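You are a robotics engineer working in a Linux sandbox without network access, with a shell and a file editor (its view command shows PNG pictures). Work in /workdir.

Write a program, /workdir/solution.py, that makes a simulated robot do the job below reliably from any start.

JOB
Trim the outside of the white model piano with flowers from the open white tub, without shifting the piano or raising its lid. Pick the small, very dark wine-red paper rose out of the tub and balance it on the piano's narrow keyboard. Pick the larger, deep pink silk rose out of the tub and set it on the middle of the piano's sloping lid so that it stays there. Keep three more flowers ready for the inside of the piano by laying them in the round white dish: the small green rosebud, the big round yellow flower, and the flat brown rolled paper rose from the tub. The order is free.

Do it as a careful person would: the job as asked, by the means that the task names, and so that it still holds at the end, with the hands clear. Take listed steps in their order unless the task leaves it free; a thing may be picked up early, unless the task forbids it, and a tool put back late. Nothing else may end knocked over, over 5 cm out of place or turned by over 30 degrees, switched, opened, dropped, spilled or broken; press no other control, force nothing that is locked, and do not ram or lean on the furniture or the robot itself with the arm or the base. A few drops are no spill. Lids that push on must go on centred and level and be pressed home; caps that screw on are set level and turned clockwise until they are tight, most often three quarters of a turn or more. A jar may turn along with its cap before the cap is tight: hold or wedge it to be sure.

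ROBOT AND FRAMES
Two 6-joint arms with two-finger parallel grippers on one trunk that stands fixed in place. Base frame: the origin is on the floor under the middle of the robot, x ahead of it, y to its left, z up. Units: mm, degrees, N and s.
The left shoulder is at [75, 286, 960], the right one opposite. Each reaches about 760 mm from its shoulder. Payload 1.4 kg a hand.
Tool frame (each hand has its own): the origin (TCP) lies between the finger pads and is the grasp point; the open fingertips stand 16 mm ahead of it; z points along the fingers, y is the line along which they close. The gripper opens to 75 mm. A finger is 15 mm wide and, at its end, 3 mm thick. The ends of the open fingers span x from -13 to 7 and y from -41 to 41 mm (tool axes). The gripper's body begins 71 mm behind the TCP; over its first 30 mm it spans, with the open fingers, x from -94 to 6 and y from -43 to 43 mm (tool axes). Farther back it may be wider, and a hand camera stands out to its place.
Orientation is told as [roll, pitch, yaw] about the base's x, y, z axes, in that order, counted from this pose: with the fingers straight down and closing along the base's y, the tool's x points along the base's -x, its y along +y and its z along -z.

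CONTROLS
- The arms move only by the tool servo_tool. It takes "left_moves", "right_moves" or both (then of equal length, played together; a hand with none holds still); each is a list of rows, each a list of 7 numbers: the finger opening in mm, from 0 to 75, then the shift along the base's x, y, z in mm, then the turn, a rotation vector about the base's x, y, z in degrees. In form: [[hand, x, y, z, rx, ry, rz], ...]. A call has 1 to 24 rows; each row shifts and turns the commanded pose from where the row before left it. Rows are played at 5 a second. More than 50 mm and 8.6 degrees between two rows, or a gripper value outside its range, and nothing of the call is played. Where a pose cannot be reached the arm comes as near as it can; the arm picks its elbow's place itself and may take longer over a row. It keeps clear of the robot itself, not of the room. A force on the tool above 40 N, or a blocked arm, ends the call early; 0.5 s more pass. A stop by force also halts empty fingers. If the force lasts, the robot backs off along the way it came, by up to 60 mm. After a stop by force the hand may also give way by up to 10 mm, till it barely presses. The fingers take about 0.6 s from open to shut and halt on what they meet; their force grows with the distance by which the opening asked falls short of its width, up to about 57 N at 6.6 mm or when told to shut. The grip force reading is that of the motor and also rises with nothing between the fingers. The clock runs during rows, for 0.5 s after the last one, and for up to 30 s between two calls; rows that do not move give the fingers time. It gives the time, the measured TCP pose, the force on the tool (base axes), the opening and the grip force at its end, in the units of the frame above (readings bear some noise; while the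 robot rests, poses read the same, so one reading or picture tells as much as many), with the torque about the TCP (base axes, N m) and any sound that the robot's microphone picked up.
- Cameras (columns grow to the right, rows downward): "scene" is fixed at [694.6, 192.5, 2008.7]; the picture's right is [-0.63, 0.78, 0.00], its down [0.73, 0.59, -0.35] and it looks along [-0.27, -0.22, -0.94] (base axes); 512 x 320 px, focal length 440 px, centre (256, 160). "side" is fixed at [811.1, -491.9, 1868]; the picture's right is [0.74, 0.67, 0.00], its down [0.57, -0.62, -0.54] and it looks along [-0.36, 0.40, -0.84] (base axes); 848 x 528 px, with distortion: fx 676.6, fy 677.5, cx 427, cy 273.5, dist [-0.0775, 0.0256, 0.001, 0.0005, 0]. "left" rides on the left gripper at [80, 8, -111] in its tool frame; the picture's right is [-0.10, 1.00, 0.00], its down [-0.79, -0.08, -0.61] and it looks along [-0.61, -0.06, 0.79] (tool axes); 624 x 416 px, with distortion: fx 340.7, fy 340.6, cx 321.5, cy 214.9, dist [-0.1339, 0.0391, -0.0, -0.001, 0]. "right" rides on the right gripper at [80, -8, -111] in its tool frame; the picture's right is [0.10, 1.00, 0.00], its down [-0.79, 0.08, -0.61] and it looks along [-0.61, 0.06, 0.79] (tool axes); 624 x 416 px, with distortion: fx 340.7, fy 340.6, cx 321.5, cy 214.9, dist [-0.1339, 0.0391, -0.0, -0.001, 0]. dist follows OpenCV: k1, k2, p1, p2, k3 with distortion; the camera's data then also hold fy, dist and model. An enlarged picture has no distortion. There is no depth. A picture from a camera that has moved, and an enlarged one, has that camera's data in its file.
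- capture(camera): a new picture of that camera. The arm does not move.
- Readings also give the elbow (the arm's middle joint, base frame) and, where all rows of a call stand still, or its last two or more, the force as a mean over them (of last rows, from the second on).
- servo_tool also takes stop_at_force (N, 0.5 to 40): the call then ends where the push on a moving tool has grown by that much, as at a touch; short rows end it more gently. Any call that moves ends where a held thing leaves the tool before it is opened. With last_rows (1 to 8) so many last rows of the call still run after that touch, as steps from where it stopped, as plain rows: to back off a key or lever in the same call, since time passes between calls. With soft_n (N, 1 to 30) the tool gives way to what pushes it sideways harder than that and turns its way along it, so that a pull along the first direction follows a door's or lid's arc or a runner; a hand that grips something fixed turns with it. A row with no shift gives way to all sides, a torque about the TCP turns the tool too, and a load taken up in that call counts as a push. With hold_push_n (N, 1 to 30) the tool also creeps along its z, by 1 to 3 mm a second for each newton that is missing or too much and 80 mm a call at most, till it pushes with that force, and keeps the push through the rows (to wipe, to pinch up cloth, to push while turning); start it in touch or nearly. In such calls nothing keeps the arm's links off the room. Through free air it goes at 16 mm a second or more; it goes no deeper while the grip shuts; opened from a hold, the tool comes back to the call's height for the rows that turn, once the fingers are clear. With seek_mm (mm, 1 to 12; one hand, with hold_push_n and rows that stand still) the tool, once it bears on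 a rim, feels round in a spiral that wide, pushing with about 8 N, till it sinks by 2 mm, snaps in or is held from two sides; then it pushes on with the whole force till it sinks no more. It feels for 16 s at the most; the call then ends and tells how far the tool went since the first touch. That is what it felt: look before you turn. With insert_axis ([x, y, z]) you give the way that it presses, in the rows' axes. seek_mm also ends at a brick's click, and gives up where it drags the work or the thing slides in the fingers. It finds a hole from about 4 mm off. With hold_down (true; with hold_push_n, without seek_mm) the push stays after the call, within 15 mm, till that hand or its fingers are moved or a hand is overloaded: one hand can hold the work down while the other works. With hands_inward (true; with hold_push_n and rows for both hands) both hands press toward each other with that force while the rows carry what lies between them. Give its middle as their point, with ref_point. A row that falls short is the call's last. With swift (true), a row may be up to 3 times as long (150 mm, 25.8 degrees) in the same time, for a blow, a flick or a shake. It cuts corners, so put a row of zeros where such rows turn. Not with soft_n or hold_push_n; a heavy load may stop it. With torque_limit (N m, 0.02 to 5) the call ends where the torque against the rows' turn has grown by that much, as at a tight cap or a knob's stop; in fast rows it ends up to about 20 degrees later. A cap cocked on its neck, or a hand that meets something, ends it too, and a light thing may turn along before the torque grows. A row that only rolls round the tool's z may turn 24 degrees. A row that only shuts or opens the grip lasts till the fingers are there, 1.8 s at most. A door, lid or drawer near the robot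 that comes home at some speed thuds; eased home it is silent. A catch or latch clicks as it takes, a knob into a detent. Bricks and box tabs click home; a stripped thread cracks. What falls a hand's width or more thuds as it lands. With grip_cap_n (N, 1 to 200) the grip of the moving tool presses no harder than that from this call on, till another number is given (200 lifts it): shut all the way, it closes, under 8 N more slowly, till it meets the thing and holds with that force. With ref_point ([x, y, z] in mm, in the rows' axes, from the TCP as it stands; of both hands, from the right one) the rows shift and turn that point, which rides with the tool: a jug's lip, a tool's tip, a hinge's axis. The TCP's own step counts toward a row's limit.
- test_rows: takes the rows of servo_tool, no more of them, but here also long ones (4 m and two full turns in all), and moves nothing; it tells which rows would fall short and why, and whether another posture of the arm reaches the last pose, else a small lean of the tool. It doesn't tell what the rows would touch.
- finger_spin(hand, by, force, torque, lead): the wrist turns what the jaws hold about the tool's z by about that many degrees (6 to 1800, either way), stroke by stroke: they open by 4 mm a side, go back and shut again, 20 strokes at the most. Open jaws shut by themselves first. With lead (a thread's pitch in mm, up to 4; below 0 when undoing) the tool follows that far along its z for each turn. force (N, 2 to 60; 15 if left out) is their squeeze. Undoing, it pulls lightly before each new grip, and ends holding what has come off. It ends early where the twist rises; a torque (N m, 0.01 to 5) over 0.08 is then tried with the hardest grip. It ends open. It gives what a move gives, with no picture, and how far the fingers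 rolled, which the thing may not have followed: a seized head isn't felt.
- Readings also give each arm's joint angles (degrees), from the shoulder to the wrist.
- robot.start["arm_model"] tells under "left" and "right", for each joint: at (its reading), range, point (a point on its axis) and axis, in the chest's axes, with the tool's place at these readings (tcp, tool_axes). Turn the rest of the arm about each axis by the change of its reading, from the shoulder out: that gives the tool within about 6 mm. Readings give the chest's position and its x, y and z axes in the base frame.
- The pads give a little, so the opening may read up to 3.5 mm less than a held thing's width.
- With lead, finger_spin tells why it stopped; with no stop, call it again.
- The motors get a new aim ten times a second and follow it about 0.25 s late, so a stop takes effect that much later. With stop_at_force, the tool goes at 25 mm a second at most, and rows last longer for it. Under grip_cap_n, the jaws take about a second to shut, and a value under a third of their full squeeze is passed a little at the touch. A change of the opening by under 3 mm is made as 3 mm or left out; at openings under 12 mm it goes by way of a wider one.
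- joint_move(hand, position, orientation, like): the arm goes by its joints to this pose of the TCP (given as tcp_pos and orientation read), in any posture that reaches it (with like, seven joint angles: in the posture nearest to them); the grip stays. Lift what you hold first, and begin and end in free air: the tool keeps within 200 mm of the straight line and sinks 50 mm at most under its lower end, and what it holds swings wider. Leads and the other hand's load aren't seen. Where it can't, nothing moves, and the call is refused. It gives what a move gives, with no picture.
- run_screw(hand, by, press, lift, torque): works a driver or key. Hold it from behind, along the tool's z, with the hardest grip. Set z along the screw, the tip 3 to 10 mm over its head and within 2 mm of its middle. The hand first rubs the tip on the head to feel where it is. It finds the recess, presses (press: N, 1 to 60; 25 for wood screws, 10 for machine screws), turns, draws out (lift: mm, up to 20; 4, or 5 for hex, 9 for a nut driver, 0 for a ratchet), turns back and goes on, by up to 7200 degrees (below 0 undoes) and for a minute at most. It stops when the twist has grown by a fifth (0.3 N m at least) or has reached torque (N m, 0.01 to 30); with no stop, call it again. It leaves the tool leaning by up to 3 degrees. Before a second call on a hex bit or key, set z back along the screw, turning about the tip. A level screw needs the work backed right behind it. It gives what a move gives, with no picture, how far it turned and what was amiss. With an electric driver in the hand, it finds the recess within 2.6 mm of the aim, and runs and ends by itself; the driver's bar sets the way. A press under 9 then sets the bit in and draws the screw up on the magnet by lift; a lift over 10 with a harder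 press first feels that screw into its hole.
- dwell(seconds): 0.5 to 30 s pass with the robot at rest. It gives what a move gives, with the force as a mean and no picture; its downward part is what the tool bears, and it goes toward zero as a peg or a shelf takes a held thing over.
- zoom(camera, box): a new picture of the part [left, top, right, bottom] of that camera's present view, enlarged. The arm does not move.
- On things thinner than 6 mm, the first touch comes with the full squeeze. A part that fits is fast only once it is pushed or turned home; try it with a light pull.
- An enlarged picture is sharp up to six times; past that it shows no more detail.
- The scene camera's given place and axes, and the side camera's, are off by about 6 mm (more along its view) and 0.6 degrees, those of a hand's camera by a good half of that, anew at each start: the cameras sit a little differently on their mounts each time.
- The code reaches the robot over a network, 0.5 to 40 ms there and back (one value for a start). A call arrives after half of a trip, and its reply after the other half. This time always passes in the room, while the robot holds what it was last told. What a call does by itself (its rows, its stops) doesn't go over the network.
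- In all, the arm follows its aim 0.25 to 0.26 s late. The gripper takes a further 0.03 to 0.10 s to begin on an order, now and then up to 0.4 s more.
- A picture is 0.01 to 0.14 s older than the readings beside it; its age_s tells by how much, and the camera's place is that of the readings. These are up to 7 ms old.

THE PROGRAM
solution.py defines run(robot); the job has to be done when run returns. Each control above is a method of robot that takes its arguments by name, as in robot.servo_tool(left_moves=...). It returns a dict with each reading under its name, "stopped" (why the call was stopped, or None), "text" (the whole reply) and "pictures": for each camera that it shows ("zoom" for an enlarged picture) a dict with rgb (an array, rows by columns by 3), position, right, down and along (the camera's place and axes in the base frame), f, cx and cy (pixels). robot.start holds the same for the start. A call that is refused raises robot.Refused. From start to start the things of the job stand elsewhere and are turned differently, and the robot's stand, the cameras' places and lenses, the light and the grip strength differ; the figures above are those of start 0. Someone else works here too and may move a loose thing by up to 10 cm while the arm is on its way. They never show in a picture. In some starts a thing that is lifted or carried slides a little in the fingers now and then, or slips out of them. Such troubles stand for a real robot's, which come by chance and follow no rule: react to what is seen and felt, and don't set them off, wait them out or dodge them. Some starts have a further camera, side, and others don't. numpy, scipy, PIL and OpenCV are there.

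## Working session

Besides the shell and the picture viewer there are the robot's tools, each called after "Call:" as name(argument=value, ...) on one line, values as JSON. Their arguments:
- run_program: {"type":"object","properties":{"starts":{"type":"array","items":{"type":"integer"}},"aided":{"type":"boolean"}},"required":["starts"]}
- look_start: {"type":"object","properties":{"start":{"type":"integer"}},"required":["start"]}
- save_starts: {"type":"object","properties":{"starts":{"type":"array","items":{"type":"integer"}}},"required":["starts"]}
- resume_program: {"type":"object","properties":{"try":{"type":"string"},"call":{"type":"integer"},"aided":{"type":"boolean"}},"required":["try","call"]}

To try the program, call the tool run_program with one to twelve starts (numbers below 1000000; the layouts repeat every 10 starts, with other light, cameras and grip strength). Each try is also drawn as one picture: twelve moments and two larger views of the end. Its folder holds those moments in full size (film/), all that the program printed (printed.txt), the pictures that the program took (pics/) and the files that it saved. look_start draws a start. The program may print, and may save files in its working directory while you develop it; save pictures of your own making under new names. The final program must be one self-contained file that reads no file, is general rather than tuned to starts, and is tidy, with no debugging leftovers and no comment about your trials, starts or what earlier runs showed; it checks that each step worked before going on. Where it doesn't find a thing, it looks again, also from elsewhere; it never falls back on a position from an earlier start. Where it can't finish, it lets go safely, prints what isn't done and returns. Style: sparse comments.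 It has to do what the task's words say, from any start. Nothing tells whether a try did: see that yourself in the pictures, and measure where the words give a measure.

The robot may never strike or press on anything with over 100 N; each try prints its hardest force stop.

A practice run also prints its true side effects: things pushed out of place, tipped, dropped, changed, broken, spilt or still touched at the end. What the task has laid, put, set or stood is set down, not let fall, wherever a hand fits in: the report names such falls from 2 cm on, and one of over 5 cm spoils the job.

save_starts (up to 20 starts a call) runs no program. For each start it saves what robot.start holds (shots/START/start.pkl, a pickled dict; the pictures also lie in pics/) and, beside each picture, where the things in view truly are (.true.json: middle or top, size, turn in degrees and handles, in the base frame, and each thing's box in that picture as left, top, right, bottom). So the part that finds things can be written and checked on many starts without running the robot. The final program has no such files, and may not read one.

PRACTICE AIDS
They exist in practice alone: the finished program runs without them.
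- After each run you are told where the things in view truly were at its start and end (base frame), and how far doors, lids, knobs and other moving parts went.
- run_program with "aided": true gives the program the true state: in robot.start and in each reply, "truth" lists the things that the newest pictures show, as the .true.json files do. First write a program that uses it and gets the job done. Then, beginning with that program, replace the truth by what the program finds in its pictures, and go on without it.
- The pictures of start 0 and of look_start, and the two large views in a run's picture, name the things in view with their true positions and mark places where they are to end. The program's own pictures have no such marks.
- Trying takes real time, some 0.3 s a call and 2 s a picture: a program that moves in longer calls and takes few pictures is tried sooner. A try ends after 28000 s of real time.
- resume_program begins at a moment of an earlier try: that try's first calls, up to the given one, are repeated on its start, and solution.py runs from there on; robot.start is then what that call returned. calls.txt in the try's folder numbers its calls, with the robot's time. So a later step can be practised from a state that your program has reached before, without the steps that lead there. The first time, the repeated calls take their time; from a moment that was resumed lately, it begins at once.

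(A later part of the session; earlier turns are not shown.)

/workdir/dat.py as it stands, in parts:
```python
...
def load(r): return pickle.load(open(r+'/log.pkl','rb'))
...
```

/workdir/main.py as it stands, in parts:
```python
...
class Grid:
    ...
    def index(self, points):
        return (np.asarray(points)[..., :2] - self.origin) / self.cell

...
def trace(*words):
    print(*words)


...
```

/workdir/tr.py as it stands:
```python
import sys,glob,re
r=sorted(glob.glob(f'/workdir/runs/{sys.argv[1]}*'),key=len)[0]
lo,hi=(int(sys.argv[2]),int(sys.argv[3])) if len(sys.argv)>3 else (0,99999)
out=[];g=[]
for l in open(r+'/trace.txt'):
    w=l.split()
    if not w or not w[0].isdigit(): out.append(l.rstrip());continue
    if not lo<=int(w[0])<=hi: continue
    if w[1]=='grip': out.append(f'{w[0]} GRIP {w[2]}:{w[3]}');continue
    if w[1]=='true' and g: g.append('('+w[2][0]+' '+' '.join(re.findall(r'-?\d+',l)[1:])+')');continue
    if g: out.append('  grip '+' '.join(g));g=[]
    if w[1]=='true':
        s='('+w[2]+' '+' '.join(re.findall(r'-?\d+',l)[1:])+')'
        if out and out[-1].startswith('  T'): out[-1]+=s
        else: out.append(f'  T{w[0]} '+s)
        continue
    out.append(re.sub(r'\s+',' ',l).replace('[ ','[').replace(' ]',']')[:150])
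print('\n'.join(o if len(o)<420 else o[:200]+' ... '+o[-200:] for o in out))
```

Call:
run_program(starts=[29,22,30,31,34,36], aided=true)

```text
start 29: the program ran to its end; ended at 392 s after 292 calls; force stops 0; side effects: none; picture: runs/081_start29/film.png
truly, at the start (base frame, mm): wine-red paper rose middle [584.0, -124.0, 775.0], turned -90.0 degrees; piano keyboard top [483.0, -3.0, 821.0], turned -60.0 degrees; pink silk rose middle [510.0, -150.0, 778.0], turned -90.0 degrees; piano lid top top [592.0, 85.0, 873.0], turned -60.0 degrees; green rosebud middle [392.0, -55.0, 773.0], turned -53.0 degrees; trinket dish middle [319.0, -156.0, 772.0], turned -170.0 degrees; yellow ranunculus middle [306.0, 37.0, 775.0], turned 39.0 degrees; rolled paper rose middle [584.0, -177.0, 771.0], turned -90.0 degrees; black tub lid middle [380.0, 210.0, 762.0], turned -90.0 degrees; piano lid middle [564.0, 63.0, 873.0], turned to 11.9 degrees (shut 12.0, open 96.0); model piano middle [570.0, 50.0, 808.0], turned -60.0 degrees; flower tub middle [530.0, -150.0, 789.0], turned -90.0 degrees; tall support block middle [625.0, 79.0, 853.0], turned -60.0 degrees; glass mixing mat middle [613.0, 268.0, 762.0], turned -90.0 degrees
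truly, at the end (base frame, mm): wine-red paper rose middle [473.0, 10.0, 833.0], turned -121.0 degrees; piano keyboard top [483.0, -3.0, 821.0], turned -60.0 degrees; pink silk rose middle [585.0, 84.0, 888.0], turned -87.0 degrees; piano lid top top [592.0, 85.0, 872.0], turned -60.0 degrees; green rosebud middle [294.0, -151.0, 781.0], turned -116.0 degrees; trinket dish middle [317.0, -156.0, 772.0], turned -165.0 degrees; yellow ranunculus middle [330.0, -144.0, 783.0], turned -36.0 degrees; rolled paper rose middle [309.0, -176.0, 776.0], turned -8.0 degrees; wooden plaque middle [350.0, 550.0, 766.0], turned -90.0 degrees; wooden craft stick middle [350.0, 650.0, 761.0], turned -90.0 degrees; black tub lid middle [380.0, 210.0, 762.0], turned -90.0 degrees; sanding block middle [350.0, 750.0, 776.0], turned -90.0 degrees; low spacer block middle [613.0, 401.0, 768.0], turned -97.0 degrees
truly, parts that move: piano lid turns from 12 (shut) to 96 (open) degrees: 11.9 at the start, 11.9 to 11.9 on the way, 11.9 at the end
the left arm was stopped in row 20 (left hand): the held thing left the tool; the commanded pose is now the measured one; looking again
the right arm was stopped in row 7 (right hand): the held thing left the tool; the commanded pose is now the measured one; looking again
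all five flowers are in place

start 22: the program ran to its end; ended at 332 s after 259 calls; force stops 0; side effects: none; picture: runs/081_start22/film.png
truly, at the start (base frame, mm): wine-red paper rose middle [584.0, -74.0, 775.0], turned -90.0 degrees; piano keyboard top [483.0, 47.0, 821.0], turned -60.0 degrees; pink silk rose middle [510.0, -100.0, 778.0], turned -90.0 degrees; piano lid top top [592.0, 135.0, 873.0], turned -60.0 degrees; green rosebud middle [385.0, -13.0, 773.0], turned 98.0 degrees; trinket dish middle [334.0, -121.0, 772.0], turned -123.0 degrees; yellow ranunculus middle [355.0, 51.0, 775.0], turned 101.0 degrees; rolled paper rose middle [584.0, -127.0, 771.0], turned -90.0 degrees; tall support block middle [520.0, 68.0, 853.0], turned -60.0 degrees; piano lid middle [564.0, 113.0, 873.0], turned to 11.9 degrees (shut 12.0, open 96.0); black tub lid middle [380.0, 260.0, 762.0], turned -90.0 degrees; model piano middle [570.0, 100.0, 808.0], turned -60.0 degrees; flower tub middle [530.0, -100.0, 789.0], turned -90.0 degrees; tall support block middle [625.0, 129.0, 853.0], turned -60.0 degrees; glass mixing mat middle [613.0, 318.0, 762.0], turned -90.0 degrees
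truly, at the end (base frame, mm): wine-red paper rose middle [480.0, 46.0, 834.0], turned -113.0 degrees; piano keyboard top [483.0, 47.0, 821.0], turned -60.0 degrees; pink silk rose middle [586.0, 130.0, 888.0], turned -64.0 degrees; piano lid top top [592.0, 135.0, 873.0], turned -60.0 degrees; green rosebud middle [313.0, -114.0, 781.0], turned 32.0 degrees; trinket dish middle [334.0, -121.0, 772.0], turned -124.0 degrees; yellow ranunculus middle [346.0, -117.0, 783.0], turned 27.0 degrees; rolled paper rose middle [329.0, -146.0, 776.0], turned -7.0 degrees; wooden plaque middle [350.0, 600.0, 766.0], turned -90.0 degrees; black tub lid middle [380.0, 260.0, 762.0], turned -90.0 degrees; wooden craft stick middle [350.0, 700.0, 761.0], turned -90.0 degrees; sanding block middle [350.0, 800.0, 776.0], turned -90.0 degrees; low spacer block middle [613.0, 451.0, 768.0], turned -97.0 degrees
truly, parts that move: piano lid turns from 12 (shut) to 96 (open) degrees: 11.9 at the start, 11.9 to 11.9 on the way, 11.9 at the end
all five flowers are in place

start 30: the program ran to its end; ended at 473 s after 390 calls; force stops 0; side effects: spare flower was dropped, not set down; wine-red paper rose was let fall 5 cm into its place; picture: runs/081_start30/film.png
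truly, at the start (base frame, mm): wine-red paper rose middle [584.0, -74.0, 775.0], turned -90.0 degrees; piano keyboard top [483.0, 47.0, 821.0], turned -60.0 degrees; pink silk rose middle [510.0, -100.0, 778.0], turned -90.0 degrees; piano lid top top [591.0, 135.0, 873.0], turned -60.0 degrees; green rosebud middle [377.0, 18.0, 773.0], turned -36.0 degrees; trinket dish middle [329.0, -153.0, 772.0], turned -173.0 degrees; yellow ranunculus middle [309.0, 85.0, 775.0], turned -179.0 degrees; rolled paper rose middle [584.0, -127.0, 771.0], turned -90.0 degrees; tall support block middle [520.0, 68.0, 853.0], turned -60.0 degrees; black tub lid middle [380.0, 260.0, 762.0], turned -90.0 degrees; piano lid middle [564.0, 113.0, 873.0], turned to 11.9 degrees (shut 12.0, open 96.0); model piano middle [570.0, 100.0, 808.0], turned -60.0 degrees; flower tub middle [530.0, -100.0, 789.0], turned -90.0 degrees; tall support block middle [625.0, 129.0, 853.0], turned -60.0 degrees
truly, at the end (base frame, mm): wine-red paper rose middle [480.0, 47.0, 834.0], turned -99.0 degrees; piano keyboard top [483.0, 47.0, 821.0], turned -60.0 degrees; pink silk rose middle [583.0, 135.0, 887.0], turned -108.0 degrees; piano lid top top [592.0, 135.0, 873.0], turned -60.0 degrees; green rosebud middle [310.0, -143.0, 781.0], turned -93.0 degrees; trinket dish middle [329.0, -153.0, 772.0], turned -173.0 degrees; yellow ranunculus middle [346.0, -147.0, 783.0], turned -164.0 degrees; rolled paper rose middle [322.0, -177.0, 776.0], turned 17.0 degrees; wooden plaque middle [350.0, 600.0, 766.0], turned -90.0 degrees; black tub lid middle [380.0, 260.0, 762.0], turned -90.0 degrees; wooden craft stick middle [350.0, 700.0, 761.0], turned -90.0 degrees; sanding block middle [350.0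, 800.0, 776.0], turned -90.0 degrees
truly, parts that move: piano lid turns from 12 (shut) to 96 (open) degrees: 11.9 at the start, 11.9 to 11.9 on the way, 11.9 at the end
the green rosebud is no longer where it was; looking again
the right arm was stopped in row 17 (right hand): the held thing left the tool; the commanded pose is now the measured one; looking again
the right arm was stopped in row 6 (right hand): the held thing left the tool; the commanded pose is now the measured one; looking again
the right arm was stopped in row 7 (right hand): the held thing left the tool; the commanded pose is now the measured one; looking again
the right arm was stopped in row 3 (right hand): the held thing left the tool; the commanded pose is now the measured one; looking again
all five flowers are in place

start 31: the program ran to its end; ended at 306 s after 235 calls; force stops 0; side effects: none; picture: runs/081_start31/film.png
truly, at the start (base frame, mm): wine-red paper rose middle [534.0, -74.0, 775.0], turned -90.0 degrees; piano keyboard top [433.0, 47.0, 821.0], turned -60.0 degrees; pink silk rose middle [460.0, -100.0, 778.0], turned -90.0 degrees; piano lid top top [542.0, 135.0, 873.0], turned -60.0 degrees; green rosebud middle [316.0, -2.0, 773.0], turned 45.0 degrees; trinket dish middle [280.0, -111.0, 772.0], turned -118.0 degrees; yellow ranunculus middle [304.0, 116.0, 775.0], turned 32.0 degrees; rolled paper rose middle [534.0, -127.0, 771.0], turned -90.0 degrees; tall support block middle [470.0, 68.0, 853.0], turned -60.0 degrees; piano lid middle [514.0, 113.0, 873.0], turned to 11.9 degrees (shut 12.0, open 96.0); model piano middle [520.0, 100.0, 808.0], turned -60.0 degrees; black tub lid middle [330.0, 260.0, 762.0], turned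 -90.0 degrees; flower tub middle [480.0, -100.0, 789.0], turned -90.0 degrees; tall support block middle [575.0, 129.0, 853.0], turned -60.0 degrees; glass mixing mat middle [563.0, 318.0, 762.0], turned -90.0 degrees
truly, at the end (base frame, mm): wine-red paper rose middle [430.0, 45.0, 834.0], turned -110.0 degrees; piano keyboard top [433.0, 47.0, 821.0], turned -60.0 degrees; pink silk rose middle [534.0, 132.0, 887.0], turned -63.0 degrees; piano lid top top [542.0, 135.0, 873.0], turned -60.0 degrees; green rosebud middle [257.0, -105.0, 781.0], turned -20.0 degrees; trinket dish middle [280.0, -111.0, 772.0], turned -118.0 degrees; yellow ranunculus middle [292.0, -99.0, 783.0], turned 11.0 degrees; rolled paper rose middle [279.0, -131.0, 776.0], turned -92.0 degrees; wooden plaque middle [300.0, 600.0, 766.0], turned -90.0 degrees; black tub lid middle [330.0, 260.0, 762.0], turned -90.0 degrees; wooden craft stick middle [300.0, 700.0, 761.0], turned -90.0 degrees; low spacer block middle [563.0, 451.0, 768.0], turned -97.0 degrees; sanding block middle [300.0, 800.0, 776.0], turned -90.0 degrees; glass mixing mat middle [563.0, 318.0, 762.0], turned -90.0 degrees
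truly, parts that move: piano lid turns from 12 (shut) to 96 (open) degrees: 11.9 at the start, 11.9 to 11.9 on the way, 11.9 at the end
all five flowers are in place

start 34: the program ran to its end; ended at 339 s after 263 calls; force stops 0; side effects: none; picture: runs/081_start34/film.png
truly, at the start (base frame, mm): wine-red paper rose middle [584.0, -74.0, 775.0], turned -90.0 degrees; piano keyboard top [483.0, 47.0, 821.0], turned -60.0 degrees; pink silk rose middle [510.0, -100.0, 778.0], turned -90.0 degrees; piano lid top top [592.0, 135.0, 873.0], turned -60.0 degrees; green rosebud middle [384.0, 1.0, 773.0], turned -168.0 degrees; trinket dish middle [359.0, -110.0, 772.0], turned 179.0 degrees; yellow ranunculus middle [387.0, 122.0, 775.0], turned 103.0 degrees; rolled paper rose middle [584.0, -127.0, 771.0], turned -90.0 degrees; tall support block middle [520.0, 68.0, 853.0], turned -60.0 degrees; black tub lid middle [380.0, 260.0, 762.0], turned -90.0 degrees; piano lid middle [564.0, 113.0, 873.0], turned to 11.9 degrees (shut 12.0, open 96.0); flower tub middle [530.0, -100.0, 789.0], turned -90.0 degrees; model piano middle [570.0, 100.0, 808.0], turned -60.0 degrees; tall support block middle [625.0, 129.0, 853.0], turned -60.0 degrees
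truly, at the end (base frame, mm): wine-red paper rose middle [480.0, 45.0, 834.0], turned -111.0 degrees; piano keyboard top [483.0, 47.0, 821.0], turned -60.0 degrees; pink silk rose middle [586.0, 136.0, 887.0], turned -32.0 degrees; piano lid top top [592.0, 135.0, 873.0], turned -60.0 degrees; green rosebud middle [335.0, -105.0, 781.0], turned 126.0 degrees; trinket dish middle [358.0, -111.0, 772.0], turned -180.0 degrees; yellow ranunculus middle [370.0, -108.0, 783.0], turned 122.0 degrees; rolled paper rose middle [353.0, -133.0, 776.0], turned -16.0 degrees; wooden plaque middle [350.0, 600.0, 766.0], turned -90.0 degrees; black tub lid middle [380.0, 260.0, 762.0], turned -90.0 degrees; wooden craft stick middle [350.0, 700.0, 761.0], turned -90.0 degrees; sanding block middle [350.0, 800.0, 776.0], turned -90.0 degrees; low spacer block middle [613.0, 451.0, 768.0], turned -97.0 degrees
truly, parts that move: piano lid turns from 12 (shut) to 96 (open) degrees: 11.9 at the start, 11.9 to 11.9 on the way, 11.9 at the end
the pink silk rose is no longer where it was; looking again
all five flowers are in place

start 36: the program ran to its end; ended at 347 s after 264 calls; force stops 0; side effects: none; picture: runs/081_start36/film.png
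truly, at the start (base frame, mm): wine-red paper rose middle [584.0, -74.0, 775.0], turned -90.0 degrees; piano keyboard top [483.0, 47.0, 821.0], turned -60.0 degrees; pink silk rose middle [510.0, -100.0, 778.0], turned -90.0 degrees; piano lid top top [592.0, 135.0, 873.0], turned -60.0 degrees; green rosebud middle [364.0, 4.0, 773.0], turned -172.0 degrees; trinket dish middle [317.0, -99.0, 772.0], turned 79.0 degrees; yellow ranunculus middle [325.0, 89.0, 775.0], turned -108.0 degrees; rolled paper rose middle [584.0, -127.0, 771.0], turned -90.0 degrees; tall support block middle [520.0, 68.0, 853.0], turned -60.0 degrees; black tub lid middle [380.0, 260.0, 762.0], turned -90.0 degrees; piano lid middle [564.0, 113.0, 873.0], turned to 11.9 degrees (shut 12.0, open 96.0); model piano middle [570.0, 100.0, 808.0], turned -60.0 degrees; flower tub middle [530.0, -100.0, 789.0], turned -90.0 degrees; tall support block middle [625.0, 129.0, 853.0], turned -60.0 degrees; glass mixing mat middle [613.0, 318.0, 762.0], turned -90.0 degrees
truly, at the end (base frame, mm): wine-red paper rose middle [480.0, 45.0, 834.0], turned -115.0 degrees; piano keyboard top [483.0, 47.0, 821.0], turned -60.0 degrees; pink silk rose middle [585.0, 134.0, 887.0], turned -92.0 degrees; piano lid top top [592.0, 135.0, 873.0], turned -60.0 degrees; green rosebud middle [296.0, -94.0, 781.0], turned 124.0 degrees; trinket dish middle [317.0, -99.0, 772.0], turned 78.0 degrees; yellow ranunculus middle [333.0, -91.0, 783.0], turned -137.0 degrees; rolled paper rose middle [311.0, -122.0, 776.0], turned -3.0 degrees; wooden plaque middle [350.0, 600.0, 766.0], turned -90.0 degrees; black tub lid middle [380.0, 260.0, 762.0], turned -90.0 degrees; wooden craft stick middle [350.0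, 700.0, 761.0], turned -90.0 degrees; sanding block middle [350.0, 800.0, 776.0], turned -90.0 degrees; low spacer block middle [613.0, 451.0, 768.0], turned -97.0 degrees
truly, parts that move: piano lid turns from 12 (shut) to 96 (open) degrees: 11.9 at the start, 11.9 to 11.9 on the way, 11.9 at the end
the right arm was stopped in row 4 (right hand): the held thing left the tool; the commanded pose is now the measured one; looking again
all five flowers are in place
```

```bash
cd /workdir; python rel.py w 081; python tr.py 081_start30 | grep -A1 'PRINT\|PLAN\|STOPPED\|GRIP' | grep -v '^--\|pick\|sighted' | cut -c1-170; python tr.py 081_start30 280 390 | grep -v 'sighted\|pick\|scene' | cut -c1-200 | head -70
```

```text
081_start22 wine est 2.5 drop 1 tilt 15>15>15 move 1 y -16.5 (off 0.3) > -15.1 z 14
081_start29 wine est 2.4 drop 1 tilt 4>6>6 move 0 y -14.2 (off 1.0) > -14.2 z 13
081_start30 wine est 0.7 drop 4 tilt 79>64>64 move 4 y -16.6 (off -0.3) > -14.6 z 17
081_start31 wine est 2.0 drop 1 tilt 2>9>9 move 1 y -17.0 (off 1.0) > -15.6 z 14
081_start34 wine est 1.5 drop 2 tilt 3>14>14 move 3 y -18.7 (off 0.1) > -15.6 z 15
081_start36 wine est 2.0 drop 1 tilt 4>9>9 move 1 y -16.5 (off 0.1) > -15.6 z 14
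44 PLAN pink silk rose left (45, 0) 59 bite 9.0 5.3 0.8 [596.6 130.3 873.2] 
68 GRIP 36.6:2.3
68 @ pink true-est [-9.8 4.1 -0.1] tilt 1 held [-0.1 0. 6.1] 36.6 
91 PLAN rolled paper rose right (35, 0) 39 bite 1.0 8.1 6.2 [331.7 -175.9 768.1] 
106 GRIP 23.0:6.2
106 @ rolled true-est [-9.7 4.9 0.4] tilt 0 held [-0.6 0. 14.1] 23.0 
131 PLAN green rosebud right (15, 0) 40 bite 8.0 1.7 5.8 [319.8 -146. 768.1] 
  T133 (green 446 31 773 -30 0)
135 PRINT the green rosebud is no longer where it was; looking again 
147 PLAN green rosebud right (35, 0) 39 bite 8.0 2.4 5.3 [319.8 -146. 768.1] 
161 GRIP 20.5:2.4
161 @ green true-est [-10.3 2.6 -0.1] tilt 0 held [-2.3 -0. 6.9] 20.5 
184 PLAN yellow flower right (0, 0) 54 bite 9.5 1.6 7.7 [355.7 -149. 770.1] 
199 GRIP 34.0:2.3
199 @ yellow true-est [-7.9 0.6 0.4] tilt 0 held [0.2 0. 4.7] 34.0 
222 PLAN wine-red paper rose right (45, 0) 43 bite 6.5 4.2 1.6 [489.4 44. 821.1] 
239 GRIP 24.8:0.4
239 @ wine true-est [-8.5 4.1 0.4] tilt 19 held [1.8 0. 9.2] 24.8 
243 STOPPED stopped in row 17 (right hand): the held thing left the tool; the commanded pose is now the measured one 
  T243 (wine 478 48 834 -112 51)
244 PRINT the right arm was stopped in row 17 (right hand): the held thing left the tool; the commanded pose is now the measured one; looking again 
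256 PLAN wine-red paper rose right (45, 0) 43 bite 6.5 5.9 1.4 [489.4 44. 821.1] 
270 GRIP 24.2:0.9
270 @ wine true-est [-9.5 1.4 1.4] tilt 52 held [0.7 -0. 9.3] 24.2 
272 STOPPED stopped in row 6 (right hand): the held thing left the tool; the commanded pose is now the measured one 
  T272 (wine 476 52 834 -118 50)
273 PRINT the right arm was stopped in row 6 (right hand): the held thing left the tool; the commanded pose is now the measured one; looking again 
285 PLAN wine-red paper rose right (45, 0) 42 bite 6.5 6.1 1.5 [489.4 44. 821.1] 
300 GRIP 23.2:1.5
300 @ wine true-est [-9.6 1.4 1.4] tilt 52 held [-0.2 0. 8.7] 23.2 
302 STOPPED stopped in row 7 (right hand): the held thing left the tool; the commanded pose is now the measured one 
  T302 (wine 474 55 834 -114 51)
303 PRINT the right arm was stopped in row 7 (right hand): the held thing left the tool; the commanded pose is now the measured one; looking again 
315 PLAN wine-red paper rose right (45, 0) 42 bite 6.5 6.0 1.5 [489.4 43.9 821.1] 
332 GRIP 24.2:0.5
332 @ wine true-est [-9.7 1.3 1.4] tilt 52 held [0.3 -0. 9.9] 24.2 
334 STOPPED stopped in row 3 (right hand): the held thing left the tool; the commanded pose is now the measured one 
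  T334 (wine 473 57 834 -117 51)
335 PRINT the right arm was stopped in row 3 (right hand): the held thing left the tool; the commanded pose is now the measured one; looking again 
347 PLAN wine-red paper rose right (45, 0) 42 bite 6.5 6.0 1.5 [489.5 44.1 821.1] 
361 GRIP 21.4:1.5
361 @ wine true-est [-10.3 1.5 5.4] tilt 67 held [-0.5 0. 8.9] 21.4 
390 PRINT all five flowers are in place 
390 real 563 cpu 92 
285 PLAN wine-red paper rose right (45, 0) 42 bite 6.5 6.1 1.5 [489.4 44. 821.1] 
  T299 (wine 477 52 834 -113 52)
300 GRIP 23.2:1.5
300 @ wine true-est [-9.6 1.4 1.4] tilt 52 held [-0.2 0. 8.7] 23.2 
302 STOPPED stopped in row 7 (right hand): the held thing left the tool; the commanded pose is now the measured one 
  T302 (wine 474 55 834 -114 51)
303 PRINT the right arm was stopped in row 7 (right hand): the held thing left the tool; the commanded pose is now the measured one; looking again 
315 PLAN wine-red paper rose right (45, 0) 42 bite 6.5 6.0 1.5 [489.4 43.9 821.1] 
  T331 (wine 474 56 834 -111 52)
332 GRIP 24.2:0.5
332 @ wine true-est [-9.7 1.3 1.4] tilt 52 held [0.3 -0. 9.9] 24.2 
334 STOPPED stopped in row 3 (right hand): the held thing left the tool; the commanded pose is now the measured one 
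  T334 (wine 473 57 834 -117 51)
335 PRINT the right arm was stopped in row 3 (right hand): the held thing left the tool; the commanded pose is now the measured one; looking again 
347 PLAN wine-red paper rose right (45, 0) 42 bite 6.5 6.0 1.5 [489.5 44.1 821.1] 
  T360 (wine 474 58 838 -92 67)(wine 473 58 838 -92 67)
361 GRIP 21.4:1.5
361 @ wine true-est [-10.3 1.5 5.4] tilt 67 held [-0.5 0. 8.9] 21.4 
  T363 (wine 477 61 915 -86 78)(pink 583 135 887 -108 12)(piano 571 100 808 -60 0)
364 @ wine true-est [-10.7 1.1 4.3] tilt 78 sure 0.54 seen -1.2 felt 0 N 1.7 21.4 
  T365 (wine 471 44 875 -87 79)
366 @ wine true-est [-10.9 1. 5.2] tilt 79 sure 0.62 seen 0.0 felt 0 N 1.8 21.4 
366 keys [0.8 0.1 0.2] 0.84 
  T367 (wine 473 40 857 -88 79)
367 place 17 off [-0.4 -1.2 2.] 
368 @ wine true-est [-10.2 0.7 5.] tilt 79 sure 0.85 seen 0.0 felt 0 N 1.9 21.4 
368 keys [0.8 0. 0.2] 0.81 
  T369 (wine 473 40 847 -87 80)
369 place 10.5 off [-2.2 -1.9 -0.6] 
370 @ wine true-est [-10.8 0.5 4.5] tilt 80 sure 0.97 seen 0.0 felt 0 N 1.7 21.4 
  T371 (wine 477 42 842 -87 80)
371 place 6 off [-1.2 -1.3 -1.4] 
372 @ wine true-est [-10. 0.9 4.7] tilt 80 sure 0.95 seen 0.0 felt 0 N 1.4 21.4 
  T373 (wine 480 45 843 -88 79)(wine 480 44 842 -88 79)
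374 place 3.3 off [1.2 -0.6 1.2] 
375 @ wine true-est [-10.4 1.1 4.7] tilt 79 sure 0.97 seen 0.0 felt 0 N 1.4 21.4 
  T376 (wine 479 44 837 -88 79)(wine 480 43 838 -88 79)
377 place 1.5 off [0.2 -0.9 -0.8] 
  T378 (wine 480 47 834 -99 64)
390 PRINT all five flowers are in place 
390 real 563 cpu 92 
```

```bash
cd /workdir && cat > slips.py <<'E'
import pickle,sys,glob,re,numpy as np
R={}
for pat in sys.argv[1:]:
  for r in sorted(glob.glob(f'runs/{pat}*')):
    try: T=open(r+'/trace.txt').read().split('\n');s,log=pickle.load(open(r+'/log.pkl','rb'))
    except Exception: continue
    cur=None;o=[]
    for l in T:
        w=l.split()
        if len(w)<2 or not w[0].isdigit(): continue
        if w[1]=='PLAN': kind=w[2][:4];hand='left' if ' left ' in l else 'right';cur=None
        if w[1]=='grip' and float(w[2])>10:
            n=int(w[0]);F=[]
            for nm,k,rep in log[n-1:]:
                if nm=='servo_tool':
                    if k.get(hand+'_moves',[[1]])[-1][0]!=0 or rep['stopped'] or rep[hand+'_opening']<10: break
                    F.append(rep[hand+'_gripper_force'])
            cur=[kind,np.mean(F) if F else 0,''];o.append(cur)
        if cur and w[1]=='INJECT': cur[2]='i'
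        if cur and not cur[2] and w[1]=='PRINT' and ('left the tool' in l or 'slipped' in l): cur[2]='!'
        if cur and not cur[2] and 'felt' in w and (float(w[w.index('felt')+1])>1.5 or float(w[w.index('seen')+1])>1.5): cur[2]='s'
    print(r[5:],' '.join(f'{k[0]}{f:.1f}{x}' for k,f,x in o))
    for k,f,x in o:
        if x!='i': R.setdefault(k,[]).append((round(f,1),x))
for k,v in R.items(): print(k,' '.join(f'{f}{x}' for f,x in sorted(v)))
E
python slips.py 067 074 076 077 081 08[2-9] 09
```

```text
067_start1 p3.6! r5.1 g4.8 y2.0 w3.0
067_start12 p2.1 p3.9 p3.2! p3.6 r6.2 g1.1 y3.6! w1.1
067_start13 p3.4 r4.9 g2.7 y2.9 w2.0
067_start15 p2.6 r6.1 g5.3 y3.5 w2.9
074_start16 p1.2i p2.0 r1.7i r5.7 g0.5i g3.4s y1.5i y1.9 w1.3i w3.5
074_start17 p1.2i r4.2i r5.4 g3.7i g1.3 y1.6i w1.4i w1.7!
074_start18 p2.3i p1.8! r1.6i r3.5 g1.8i g1.3 y2.1i y2.5 w0.8i p3.1
076_start17 p1.6! p1.9i r3.1i r4.3 g7.4i g3.9 y0.8i y3.6 w1.7! w2.9i w2.0 p1.3 p2.4
076_start18 p1.1i r1.1i r3.2 g1.1i g1.8 y2.0i y2.5 w3.0i w2.8
076_start19 p1.2i p2.6 r4.4i r2.7 g2.3i g1.1! g1.2 y1.3i y1.7 w2.1i
077_start20 p2.8s r5.0 g0.8! g1.2! g0.9 y1.6! y1.0! w3.7 y1.0! y1.7
077_start21 p2.9 r3.8 g1.5 y3.8 w1.5
077_start22 p2.3 r1.2 g2.2 y1.8 w1.9 w1.8
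077_start23 p2.3 r2.9 g1.0 y4.5 w1.0
077_start24 p1.9 r1.4 g3.5 y1.5 w1.6s
077_start25 p2.2 r2.9 g3.2 y1.5 w1.5
077_start27 p2.0 r5.4 g2.6 y4.5 w1.2
077_start29 p2.2 r5.2 g3.1 y2.3 w2.1
081_start22 p1.9 r5.6 g1.4 y1.3 w1.8
081_start29 p1.9! p2.3 r2.8 g3.5 y3.1! y1.3 w1.6
081_start30 p1.8 r6.2 g2.8 y2.8s w0.5! w0.9! w1.5! w0.5! w1.7
081_start31 p1.5 r2.3 g1.1 y3.1 w1.0
081_start34 p2.7 r2.9 g3.0 y4.0 w1.0
081_start36 p5.1s r2.8 g1.0 y4.1 w0.7! w2.9
pink 1.3 1.5 1.6! 1.8 1.8! 1.8! 1.9 1.9 2.0 2.0 2.1 2.2 2.2 2.3 2.3 2.3 2.4 2.6 2.6 2.7 2.8s 2.9 3.2 3.2! 3.4 3.6 3.6! 3.9 5.1s
roll 1.2 1.4 2.3 2.7 2.8 2.8 2.9 2.9 2.9 3.2 3.5 3.8 4.3 4.9 5.0 5.1 5.2 5.4 5.4 5.6 5.7 6.1 6.2 6.2
gree 0.8! 0.9 1.0 1.0 1.1 1.1 1.1! 1.2 1.2! 1.3 1.3 1.4 1.5 1.8 2.2 2.6 2.7 2.8 3.0 3.1 3.2 3.4s 3.5 3.5 3.9 4.8 5.3
yell 1.0! 1.0! 1.3 1.3 1.5 1.5 1.6! 1.7 1.7 1.8 1.9 2.0 2.3 2.5 2.5 2.8s 2.9 3.1 3.1! 3.5 3.6 3.6! 3.8 4.0 4.1 4.5 4.5
wine 0.5! 0.5! 0.7! 0.9! 1.0 1.0 1.0 1.1 1.2 1.5 1.5 1.5! 1.6 1.6s 1.7 1.7! 1.7! 1.8 1.8 1.9 2.0 2.0 2.1 2.8 2.9 2.9 3.0 3.5 3.7
```

```bash
cd /workdir && cat > slips2.py <<'E'
import pickle,sys,glob,re,numpy as np
for pat in sys.argv[2:]:
  for r in sorted(glob.glob(f'runs/{pat}*')):
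    T=open(r+'/trace.txt').read().split('\n');s,log=pickle.load(open(r+'/log.pkl','rb'))
    for l in T:
        w=l.split()
        if len(w)<2 or not w[0].isdigit(): continue
        if w[1]=='PLAN': kind=w[2][:4];hand='left' if ' left ' in l else 'right'
        if w[1]=='grip' and kind[0] in sys.argv[1]:
            n=int(w[0])-1;F=[]
            while log[n-1][0]=='servo_tool' and log[n-1][1][hand+'_moves'][-1][0]==0: n-=1
            for nm,k,rep in log[n:n+14]:
                if nm=='servo_tool':
                    if k.get(hand+'_moves',[[1]])[-1][0]!=0: break
                    F.append(('' if 'grip_cap_n' in k else '>')+f"{rep[hand+'_opening']}:{rep[hand+'_gripper_force']}"+('!' if rep['stopped'] else ''))
                    if rep['stopped']: break
            print(r[5:].replace('start',''),kind[0],' '.join(F[:7]))
E
python slips2.py w 077 081; python slips2.py gy 077_start20 081_start29; for r in 056 057 058 059 060 061 062 063; do echo $r; head -c 500 runs/${r}_*/printed.txt; echo; done
```

```text
077_20 w 21.7:14.6 19.4:4.0 19.4:3.4 >19.4:3.7 >19.4:3.9 >19.4:3.9 >19.4:3.5
077_21 w 22.3:0.8 22.3:2.1 >22.3:1.9 >22.3:1.9 >22.3:1.6 >22.3:1.2 >22.3:0.9
077_22 w 22.4:2.1 22.4:1.9 >22.4:2.1 >22.4:2.0 >22.4:2.0 >22.4:1.4 >22.4:2.3
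077_22 w 20.6:1.4 20.6:1.9 >20.6:1.6 >20.6:2.3 >20.6:2.3 >20.6:1.7 >20.6:1.4
077_23 w 25.9:0.6 25.9:0.5 >25.9:0.9 >25.9:0.1 >25.9:1.5 >25.9:1.2 >25.9:1.1
077_24 w 26.1:0.6 26.1:1.0 >26.1:0.7 >26.1:0.7 >26.1:1.1 >26.1:0.4 >26.1:0.7
077_25 w 24.4:1.2 24.4:1.2 >24.4:1.5 >24.4:1.6 >24.4:1.7 >24.4:1.4 >24.4:1.5
077_27 w 24.2:1.3 24.2:1.6 >24.2:1.3 >24.2:1.6 >24.2:1.0 >24.2:1.3 >24.2:0.6
077_29 w 22.0:2.1 22.0:2.3 >22.0:2.3 >22.0:2.0 >22.0:2.0 >22.0:1.6 >22.0:2.3
081_22 w 22.1:1.5 22.1:1.7 >22.1:1.4 >22.1:1.5 >22.1:1.6 >22.1:2.4 >22.1:1.9
081_29 w 23.2:1.9 23.2:1.3 >23.2:2.2 >23.2:1.9 >23.2:1.6 >23.2:1.7 >23.2:1.1
081_30 w 24.8:0.7 24.8:0.4 >24.8:0.6 >0.0:13.4!
081_30 w 24.2:1.0 24.2:0.9 >9.4:0.2!
081_30 w 23.2:0.6 23.2:1.5 >10.1:0.1!
081_30 w 24.2:0.6 24.2:0.5 >11.0:0.1!
081_30 w 21.4:1.8 21.4:1.5 >21.4:1.7 >21.4:1.8 >21.4:1.9 >21.4:1.7 >21.4:1.4
081_31 w 25.8:0.4 25.8:1.0 >25.8:0.8 >25.8:1.2 >25.8:1.3 >25.8:0.5 >25.8:0.7
081_34 w 24.1:1.3 24.1:0.8 >24.1:1.0 >24.1:1.4 >24.1:0.8 >24.1:0.8 >24.1:0.7
081_36 w 25.7:0.7 25.7:0.7 >0.0:40.3!
081_36 w 26.7:1.0 22.0:3.7 22.0:3.1 >22.0:3.1 >22.0:3.1 >22.0:2.6 >22.0:2.6
077_20 g 23.6:0.9 23.6:1.1 >23.2:0.5 >0.0:0.0!
077_20 g 25.1:1.1 25.1:1.2 >0.0:0.0!
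077_20 g 27.4:0.9 27.4:1.3 >27.4:1.2 >27.4:0.9 >27.4:0.7 >27.4:0.5
077_20 y 36.5:1.3 36.5:1.4 >36.5:1.8 >4.6:0.1!
077_20 y 36.5:1.9 36.5:0.8 >36.5:1.1 >19.4:0.1!
077_20 y 39.1:1.4 39.1:1.0 >21.7:0.0!
077_20 y 35.7:1.6 35.7:1.9 >35.7:2.3 >35.7:1.5 >35.7:1.4 >35.7:1.4
081_29 g 19.2:3.0 19.4:3.5 >19.4:4.1 >19.4:3.2 >19.4:3.5 >19.4:3.1 >19.4:3.5
081_29 y 37.4:1.6 32.9:3.2 32.9:3.0 >32.9:3.2 >14.2:0.2!
081_29 y 37.6:1.2 37.6:1.0 >37.6:1.4 >37.6:1.5 >37.6:1.3 >37.6:1.3 >37.6:1.6
056
VARIANT dict(n=2,more=6)
110.5 [475.4, -57.9, 942.8] 39.4 2.1   ([0.6, -3.1, -6.8], 8)
111.4 [489.0, -14.1, 941.9] 39.4 2.2   ([0.0, -3.9, -4.9], 8)
112.3 [502.0, 28.6, 941.8] 39.4 2.1   ([0.0, -3.6, -4.8], 9)
113.2 [515.7, 71.8, 941.8] 39.4 1.9   ([0.3, -2.8, -4.8], 11)
114.1 [528.9, 115.0, 941.8] 39.4 1.9   ([1.1, -3.0, -3.8], 12)
115.8 [534.6, 134.5, 930.7] 23.0 0.2  stopped in row 2 (left hand):  ([5.4, 62.5, -153.7], 39)

057
VARIANT dict(n=-1,more=12)
110.7 [460.8, -40.4, 942.9] 39.4 2.1   ([-0.8, -4.6, -5.9], 6)
111.8 [460.9, -99.1, 951.5] 39.4 2.2   ([1.1, -2.9, -5.5], 7)
112.9 [461.2, -40.2, 943.8] 39.4 2.1   ([-0.2, -3.8, -5.8], 6)
114.0 [461.2, -98.2, 952.9] 39.4 1.9   ([0.8, -3.8, -5.9], 7)
115.3 [461.0, -39.7, 943.4] 39.4 1.9   ([-1.0, -4.3, -6.4], 6)
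118.0 [461.2, -98.7, 954.4] 12.1 0.2 thud stopped in row 3 (left hand):  ([45.8, -4.3, -176.4], 0)

058
VARIANT dict(n=2,more=6,cap=6)
111.8 [461.0, -100.5, 949.9] 13.0 0.0 thud stopped in row 3 (left hand):  ([44.0, 5.5, -171.9], 0)
112.7 [476.0, -58.0, 943.9] 0.0 29.0   ([29.0, -37.0, -165.9], 0)
113.6 [488.6, -14.8, 943.6] 0.0 28.3   ([16.4, -80.2, -165.6], 0)
114.5 [502.1, 28.6, 941.9] 0.0 28.9   ([2.9, -123.6, -163.9], 0)
115.5 [515.7, 70.8, 941.9] 0.0 28.4   ([-10.7, -165.8, -163.9], 0)
116.5 [529.2, 115.0, 942.5] 0.0 27.8   ([-24.2, -210.0, -164.5], 0)
117.6 [537.0, 134.4, 929.0] 0.0 29.1  
059
VARIANT dict(n=16,a=0,rows=10)
112:39.4/2.1(0,-5,-7) 115:39.4/2.2(0,-5,-7) 117:39.4/1.8(0,-5,-6) 120:39.4/1.8(0,-5,-6) 122:39.4/2.4(0,-5,-7) 125:39.4/1.7(0,-5,-7) 127:39.4/2.1(0,-5,-6) 130:39.4/2.3(1,-4,-6) 132:39.4/2.3(1,-4,-6) 135:39.4/1.9(1,-4,-7) 137:39.4/1.3(1,-4,-6) 140:39.4/2.4(1,-4,-6) 142:39.4/2.1(1,-4,-6) 145:39.4/1.8(1,-4,-7) 147:39.4/1.2(1,-4,-7) 150:39.4/1.9(1,-4,-7)

060
VARIANT dict(cap=1.5,n=16,a=12)
105:39.4/2.0(1,-1,-7) 106:39.4/1.6(1,-1,-7) 108:39.4/2.5(1,-4,-6) 110:39.4/1.4(0,-4,-6) 112:39.4/1.7(2,-3,-6) 113:39.4/2.2(-1,-4,-6) 115:14.9/0.1(35,-70,-139)!

061
VARIANT dict(cap=4,n=16,a=12)
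105:37.3/2.8(2,-1,-7) 106:37.3/2.4(2,-1,-7) 108:37.3/3.3(1,-4,-6) 110:37.3/2.2(-1,-4,-6) 112:37.3/2.5(1,-3,-6) 113:37.3/3.0(-1,-4,-6) 115:37.3/3.2(2,-4,-6) 117:37.3/2.4(-1,-4,-7) 118:37.3/2.9(2,-4,-6) 120:37.3/2.5(-1,-4,-6) 122:37.3/2.9(2,-3,-6) 124:37.3/2.6(-1,-4,-6) 125:37.3/3.2(2,-4,-5) 127:37.3/2.3(-1,-4,-6) 129:37.3/2.6(2,-3,-6) 131:37.3/2.9(-1,-4,-6) 132:37.3/2.7(2,-4,-6) 134:37.3/2.7(0,-4,-6) 136:37.3/2.3(2,-4,-6)

062
VARIANT dict(cap=1.5,dz=-5,n=16,a=12)
103:56.0/0.1(0,2,-7) 106:39.2/2.4(-1,0,-7) 107:39.2/1.7(-1,0,-7) 109:39.2/2.2(0,-2,-7) 111:39.2/1.7(-2,-2,-7) 113:39.2/1.7(0,-2,-7) 114:39.2/1.7(-2,-2,-7) 116:39.2/1.9(0,-2,-7) 118:39.2/1.7(-2,-3,-7) 120:39.2/1.8(1,-2,-7) 121:39.2/2.0(-3,-2,-7) 123:39.2/2.1(0,-2,-7) 125:39.2/1.4(-3,-3,-7) 126:39.2/2.0(1,-1,-7) 128:39.2/1.8(-3,-2,-8) 130:39.2/2.0(0,-2,-7) 133:11.0/0.0(-13,-39,-128)!

063
VARIANT dict(n=24,a=12,o=41)
114:41.2/1.5(-1,-4,-8) 116:41.2/1.8(1,-3,-8) 118:41.2/1.1(-2,-3,-8) 119:41.2/1.7(1,-2,-8) 121:41.2/1.2(-1,-4,-8) 123:41.2/0.6(1,-2,-7) 125:41.2/1.8(-1,-4,-7) 126:41.2/1.2(1,-4,-8) 128:41.2/1.0(-1,-4,-8) 130:41.2/1.2(0,-2,-8) 132:41.2/1.2(-2,-4,-8) 133:41.2/1.5(1,-2,-8) 135:41.2/1.5(-2,-4,-8) 137:41.2/1.6(1,-3,-8) 138:41.2/1.6(-1,-4,-7) 140:41.2/1.0(0,-3,-7) 142:41.2/1.2(-2,-4,-8) 144:41.2/1.9(1,-3,-8) 145:41.2/1.4(-1,-4,-8) 147:41.2/1.7(1,-3,-7) 149:41.2/1.2(-1,-4,-7
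```

```bash
cd /workdir && python tr.py 076_start17 40 135 | grep -v 'sighted\|pick\|scene' | cut -c1-170; python tr.py 081_start29 60 110 | grep -v 'sighted\|pick\|scene' | cut -c1-170 | head -14;  python tr.py 081_start36 | grep -B3 -A1 STOPPED | cut -c1-170; python tr.py 081_start29 | grep -B3 -A1 STOPPED | cut -c1-170 | tail -5; python - <<'E'
import pickle
for r,ns in (('081_start30',[243]),('081_start29',[72,73]),('076_start17',[64,65])):
    s,log=pickle.load(open(f'runs/{r}/log.pkl','rb'))
    for n,k,rep in log:
        if rep.get('stopped'): print(r,rep['stopped'][:30],rep.get('heard'),rep['right_tcp_pos'],rep['left_tcp_pos'])
E
```

```text
42 mount [76.2 8.7 -105.6] 
43 PLAN pink silk rose left (30, 0) 57 bite 9.0 1.9 0.8 [593.7 185.1 871.5] 
  T60 (pink 511 -50 778 -88 1)
61 GRIP 39.5:1.6
61 @ pink true-est [-8.9 -2.5 1.7] tilt 1 held [1.4 -0. 6.2] 39.5 
63 STOPPED stopped in row 11 (left hand): the held thing left the tool; the commanded pose is now the measured one 
63 SOUND thud 
  T63 (wine 585 -24 775 -92 0)(pink 531 -40 779 -131 13)(pink 531 -36 778 -130 0)
64 PRINT the left arm was stopped in row 11 (left hand): the held thing left the tool; the commanded pose is now the measured one; looking again 
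76 PLAN pink silk rose left (45, 0) 57 bite 11.0 4.6 1.3 [593.8 185. 871.5] 
80 PRINT the pink silk rose is no longer where it was; looking again 
92 PLAN pink silk rose left (40, 0) 57 bite 11.0 4.8 1.2 [593.8 185. 871.5] 
  T103 (wine 585 -23 775 -92 0)(pink 531 -37 778 -132 0)(rolled 584 -76 771 -90 0)(tub 530 -49 789 -90 0)(pink 532 -37 778 -131 0)
105 GRIP 34.7:3.4
105 @ pink true-est [-8. -1.6 1.7] tilt 0 held [-0.5 0. 2.9] 34.7 
  T107 (pink 533 -36 934 -131 6)
108 @ pink true-est [-7.6 -0.8 0.7] tilt 6 sure 0.18 seen -0.0 felt 0 N 2.3 34.4 
108 INJECT pink 2 13 
109 SOUND thud 
  T109 (wine 589 -25 775 -88 0)(pink 535 -8 778 -84 18)
110 @ pink true-est [-56.2 -196.2 -143.] tilt 18 sure 0.23 seen -0.0 felt 9.8 N 0.1 28.6 
110 check piano 0.41 0.8 [5.6 3.5 0.] 
111 place 13 off [-1.1 -1. -3.7] 
112 PRINT the pink silk rose slipped out of the fingers; looking again 
123 PLAN rolled paper rose right (35, -6) 40 bite 1.0 8.8 5.8 [339. -109.4 766.3] 
  T125 (rolled 559 -75 771 -90 0)(rolled 523 -74 771 -89 0)
127 PRINT the rolled paper rose is no longer where it was; looking again 
  T61 (pink 509 -150 778 -89 1)(rolled 584 -178 771 -90 0)(tub 530 -151 789 -90 0)
63 GRIP 35.5:2.1
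63 @ pink true-est [-3. -8.1 -0.1] tilt 1 held [-3.5 0. 5.] 35.5 
  T65 (pink 513 -152 858 -89 1)
66 @ pink true-est [-2.4 -8.7 -1.6] tilt 1 sure 0.2 seen -0.0 felt 0 N 1.6 35.5 
67 STOPPED stopped in row 20 (left hand): the held thing left the tool; the commanded pose is now the measured one 
  T67 (pink 585 99 885 -120 40)(pink 589 99 886 -117 34)
68 PRINT the left arm was stopped in row 20 (left hand): the held thing left the tool; the commanded pose is now the measured one; looking again 
78 PLAN pink silk rose left (25, 0) 63 bite 11.0 1.9 -0.7 [584.1 91.5 873.3] 
  T92 (pink 588 99 885 -117 33)
94 GRIP 36.5:2.0
94 @ pink true-est [1.2 -8.5 -0.6] tilt 34 held [-1.9 0. 1.8] 36.5 
  T96 (pink 588 98 921 -118 34)
97 @ pink true-est [-0. -9.9 -1.5] tilt 34 sure 0.88 seen 0.0 felt 0 N 2.3 36.5 
  T206 (wine 583 -73 775 -93 2)(wine 584 -73 775 -93 2)
207 GRIP 25.7:0.7
207 @ wine true-est [6.3 -3.5 -1.2] tilt 2 held [-0. -0. 9.] 25.7 
209 STOPPED stopped in row 4 (right hand): the held thing left the tool; the commanded pose is now the measured one 
  T209 (wine 579 -71 775 -85 0)
200 @ yellow true-est [0.3 -5.1 0.4] tilt 0 held [0.1 0. 5.7] 32.9 
  T202 (yellow 307 37 822 39 0)
203 @ yellow true-est [1.4 -6. -0.7] tilt 0 sure 0.97 seen 0.0 felt 0 N 3.2 32.9 
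204 STOPPED stopped in row 7 (right hand): the held thing left the tool; the commanded pose is now the measured one 
  T204 (yellow 320 -54 775 7 49)
081_start30 stopped in row 17 (right hand) None [471.4, 35.0, 868.2] [225.1, 444.8, 1002.2]
081_start30 stopped in row 6 (right hand): None [478.5, 46.9, 906.9] [225.1, 444.8, 1002.2]
081_start30 stopped in row 7 (right hand): None [473.7, 49.0, 912.2] [225.1, 444.8, 1002.3]
081_start30 stopped in row 3 (right hand): None [475.8, 54.6, 881.8] [225.1, 444.8, 1002.3]
081_start29 stopped in row 20 (left hand): None [199.7, -453.5, 1001.9] [577.3, 84.8, 935.9]
081_start29 stopped in row 7 (right hand): None [331.2, -121.5, 831.7] [239.9, 452.3, 1000.0]
076_start17 stopped in row 11 (left hand): thud [200.5, -451.7, 999.6] [513.1, -44.0, 929.1]
076_start17 stopped in row 6 (right hand): None [590.3, -27.2, 861.3] [230.2, 443.3, 999.3]
```

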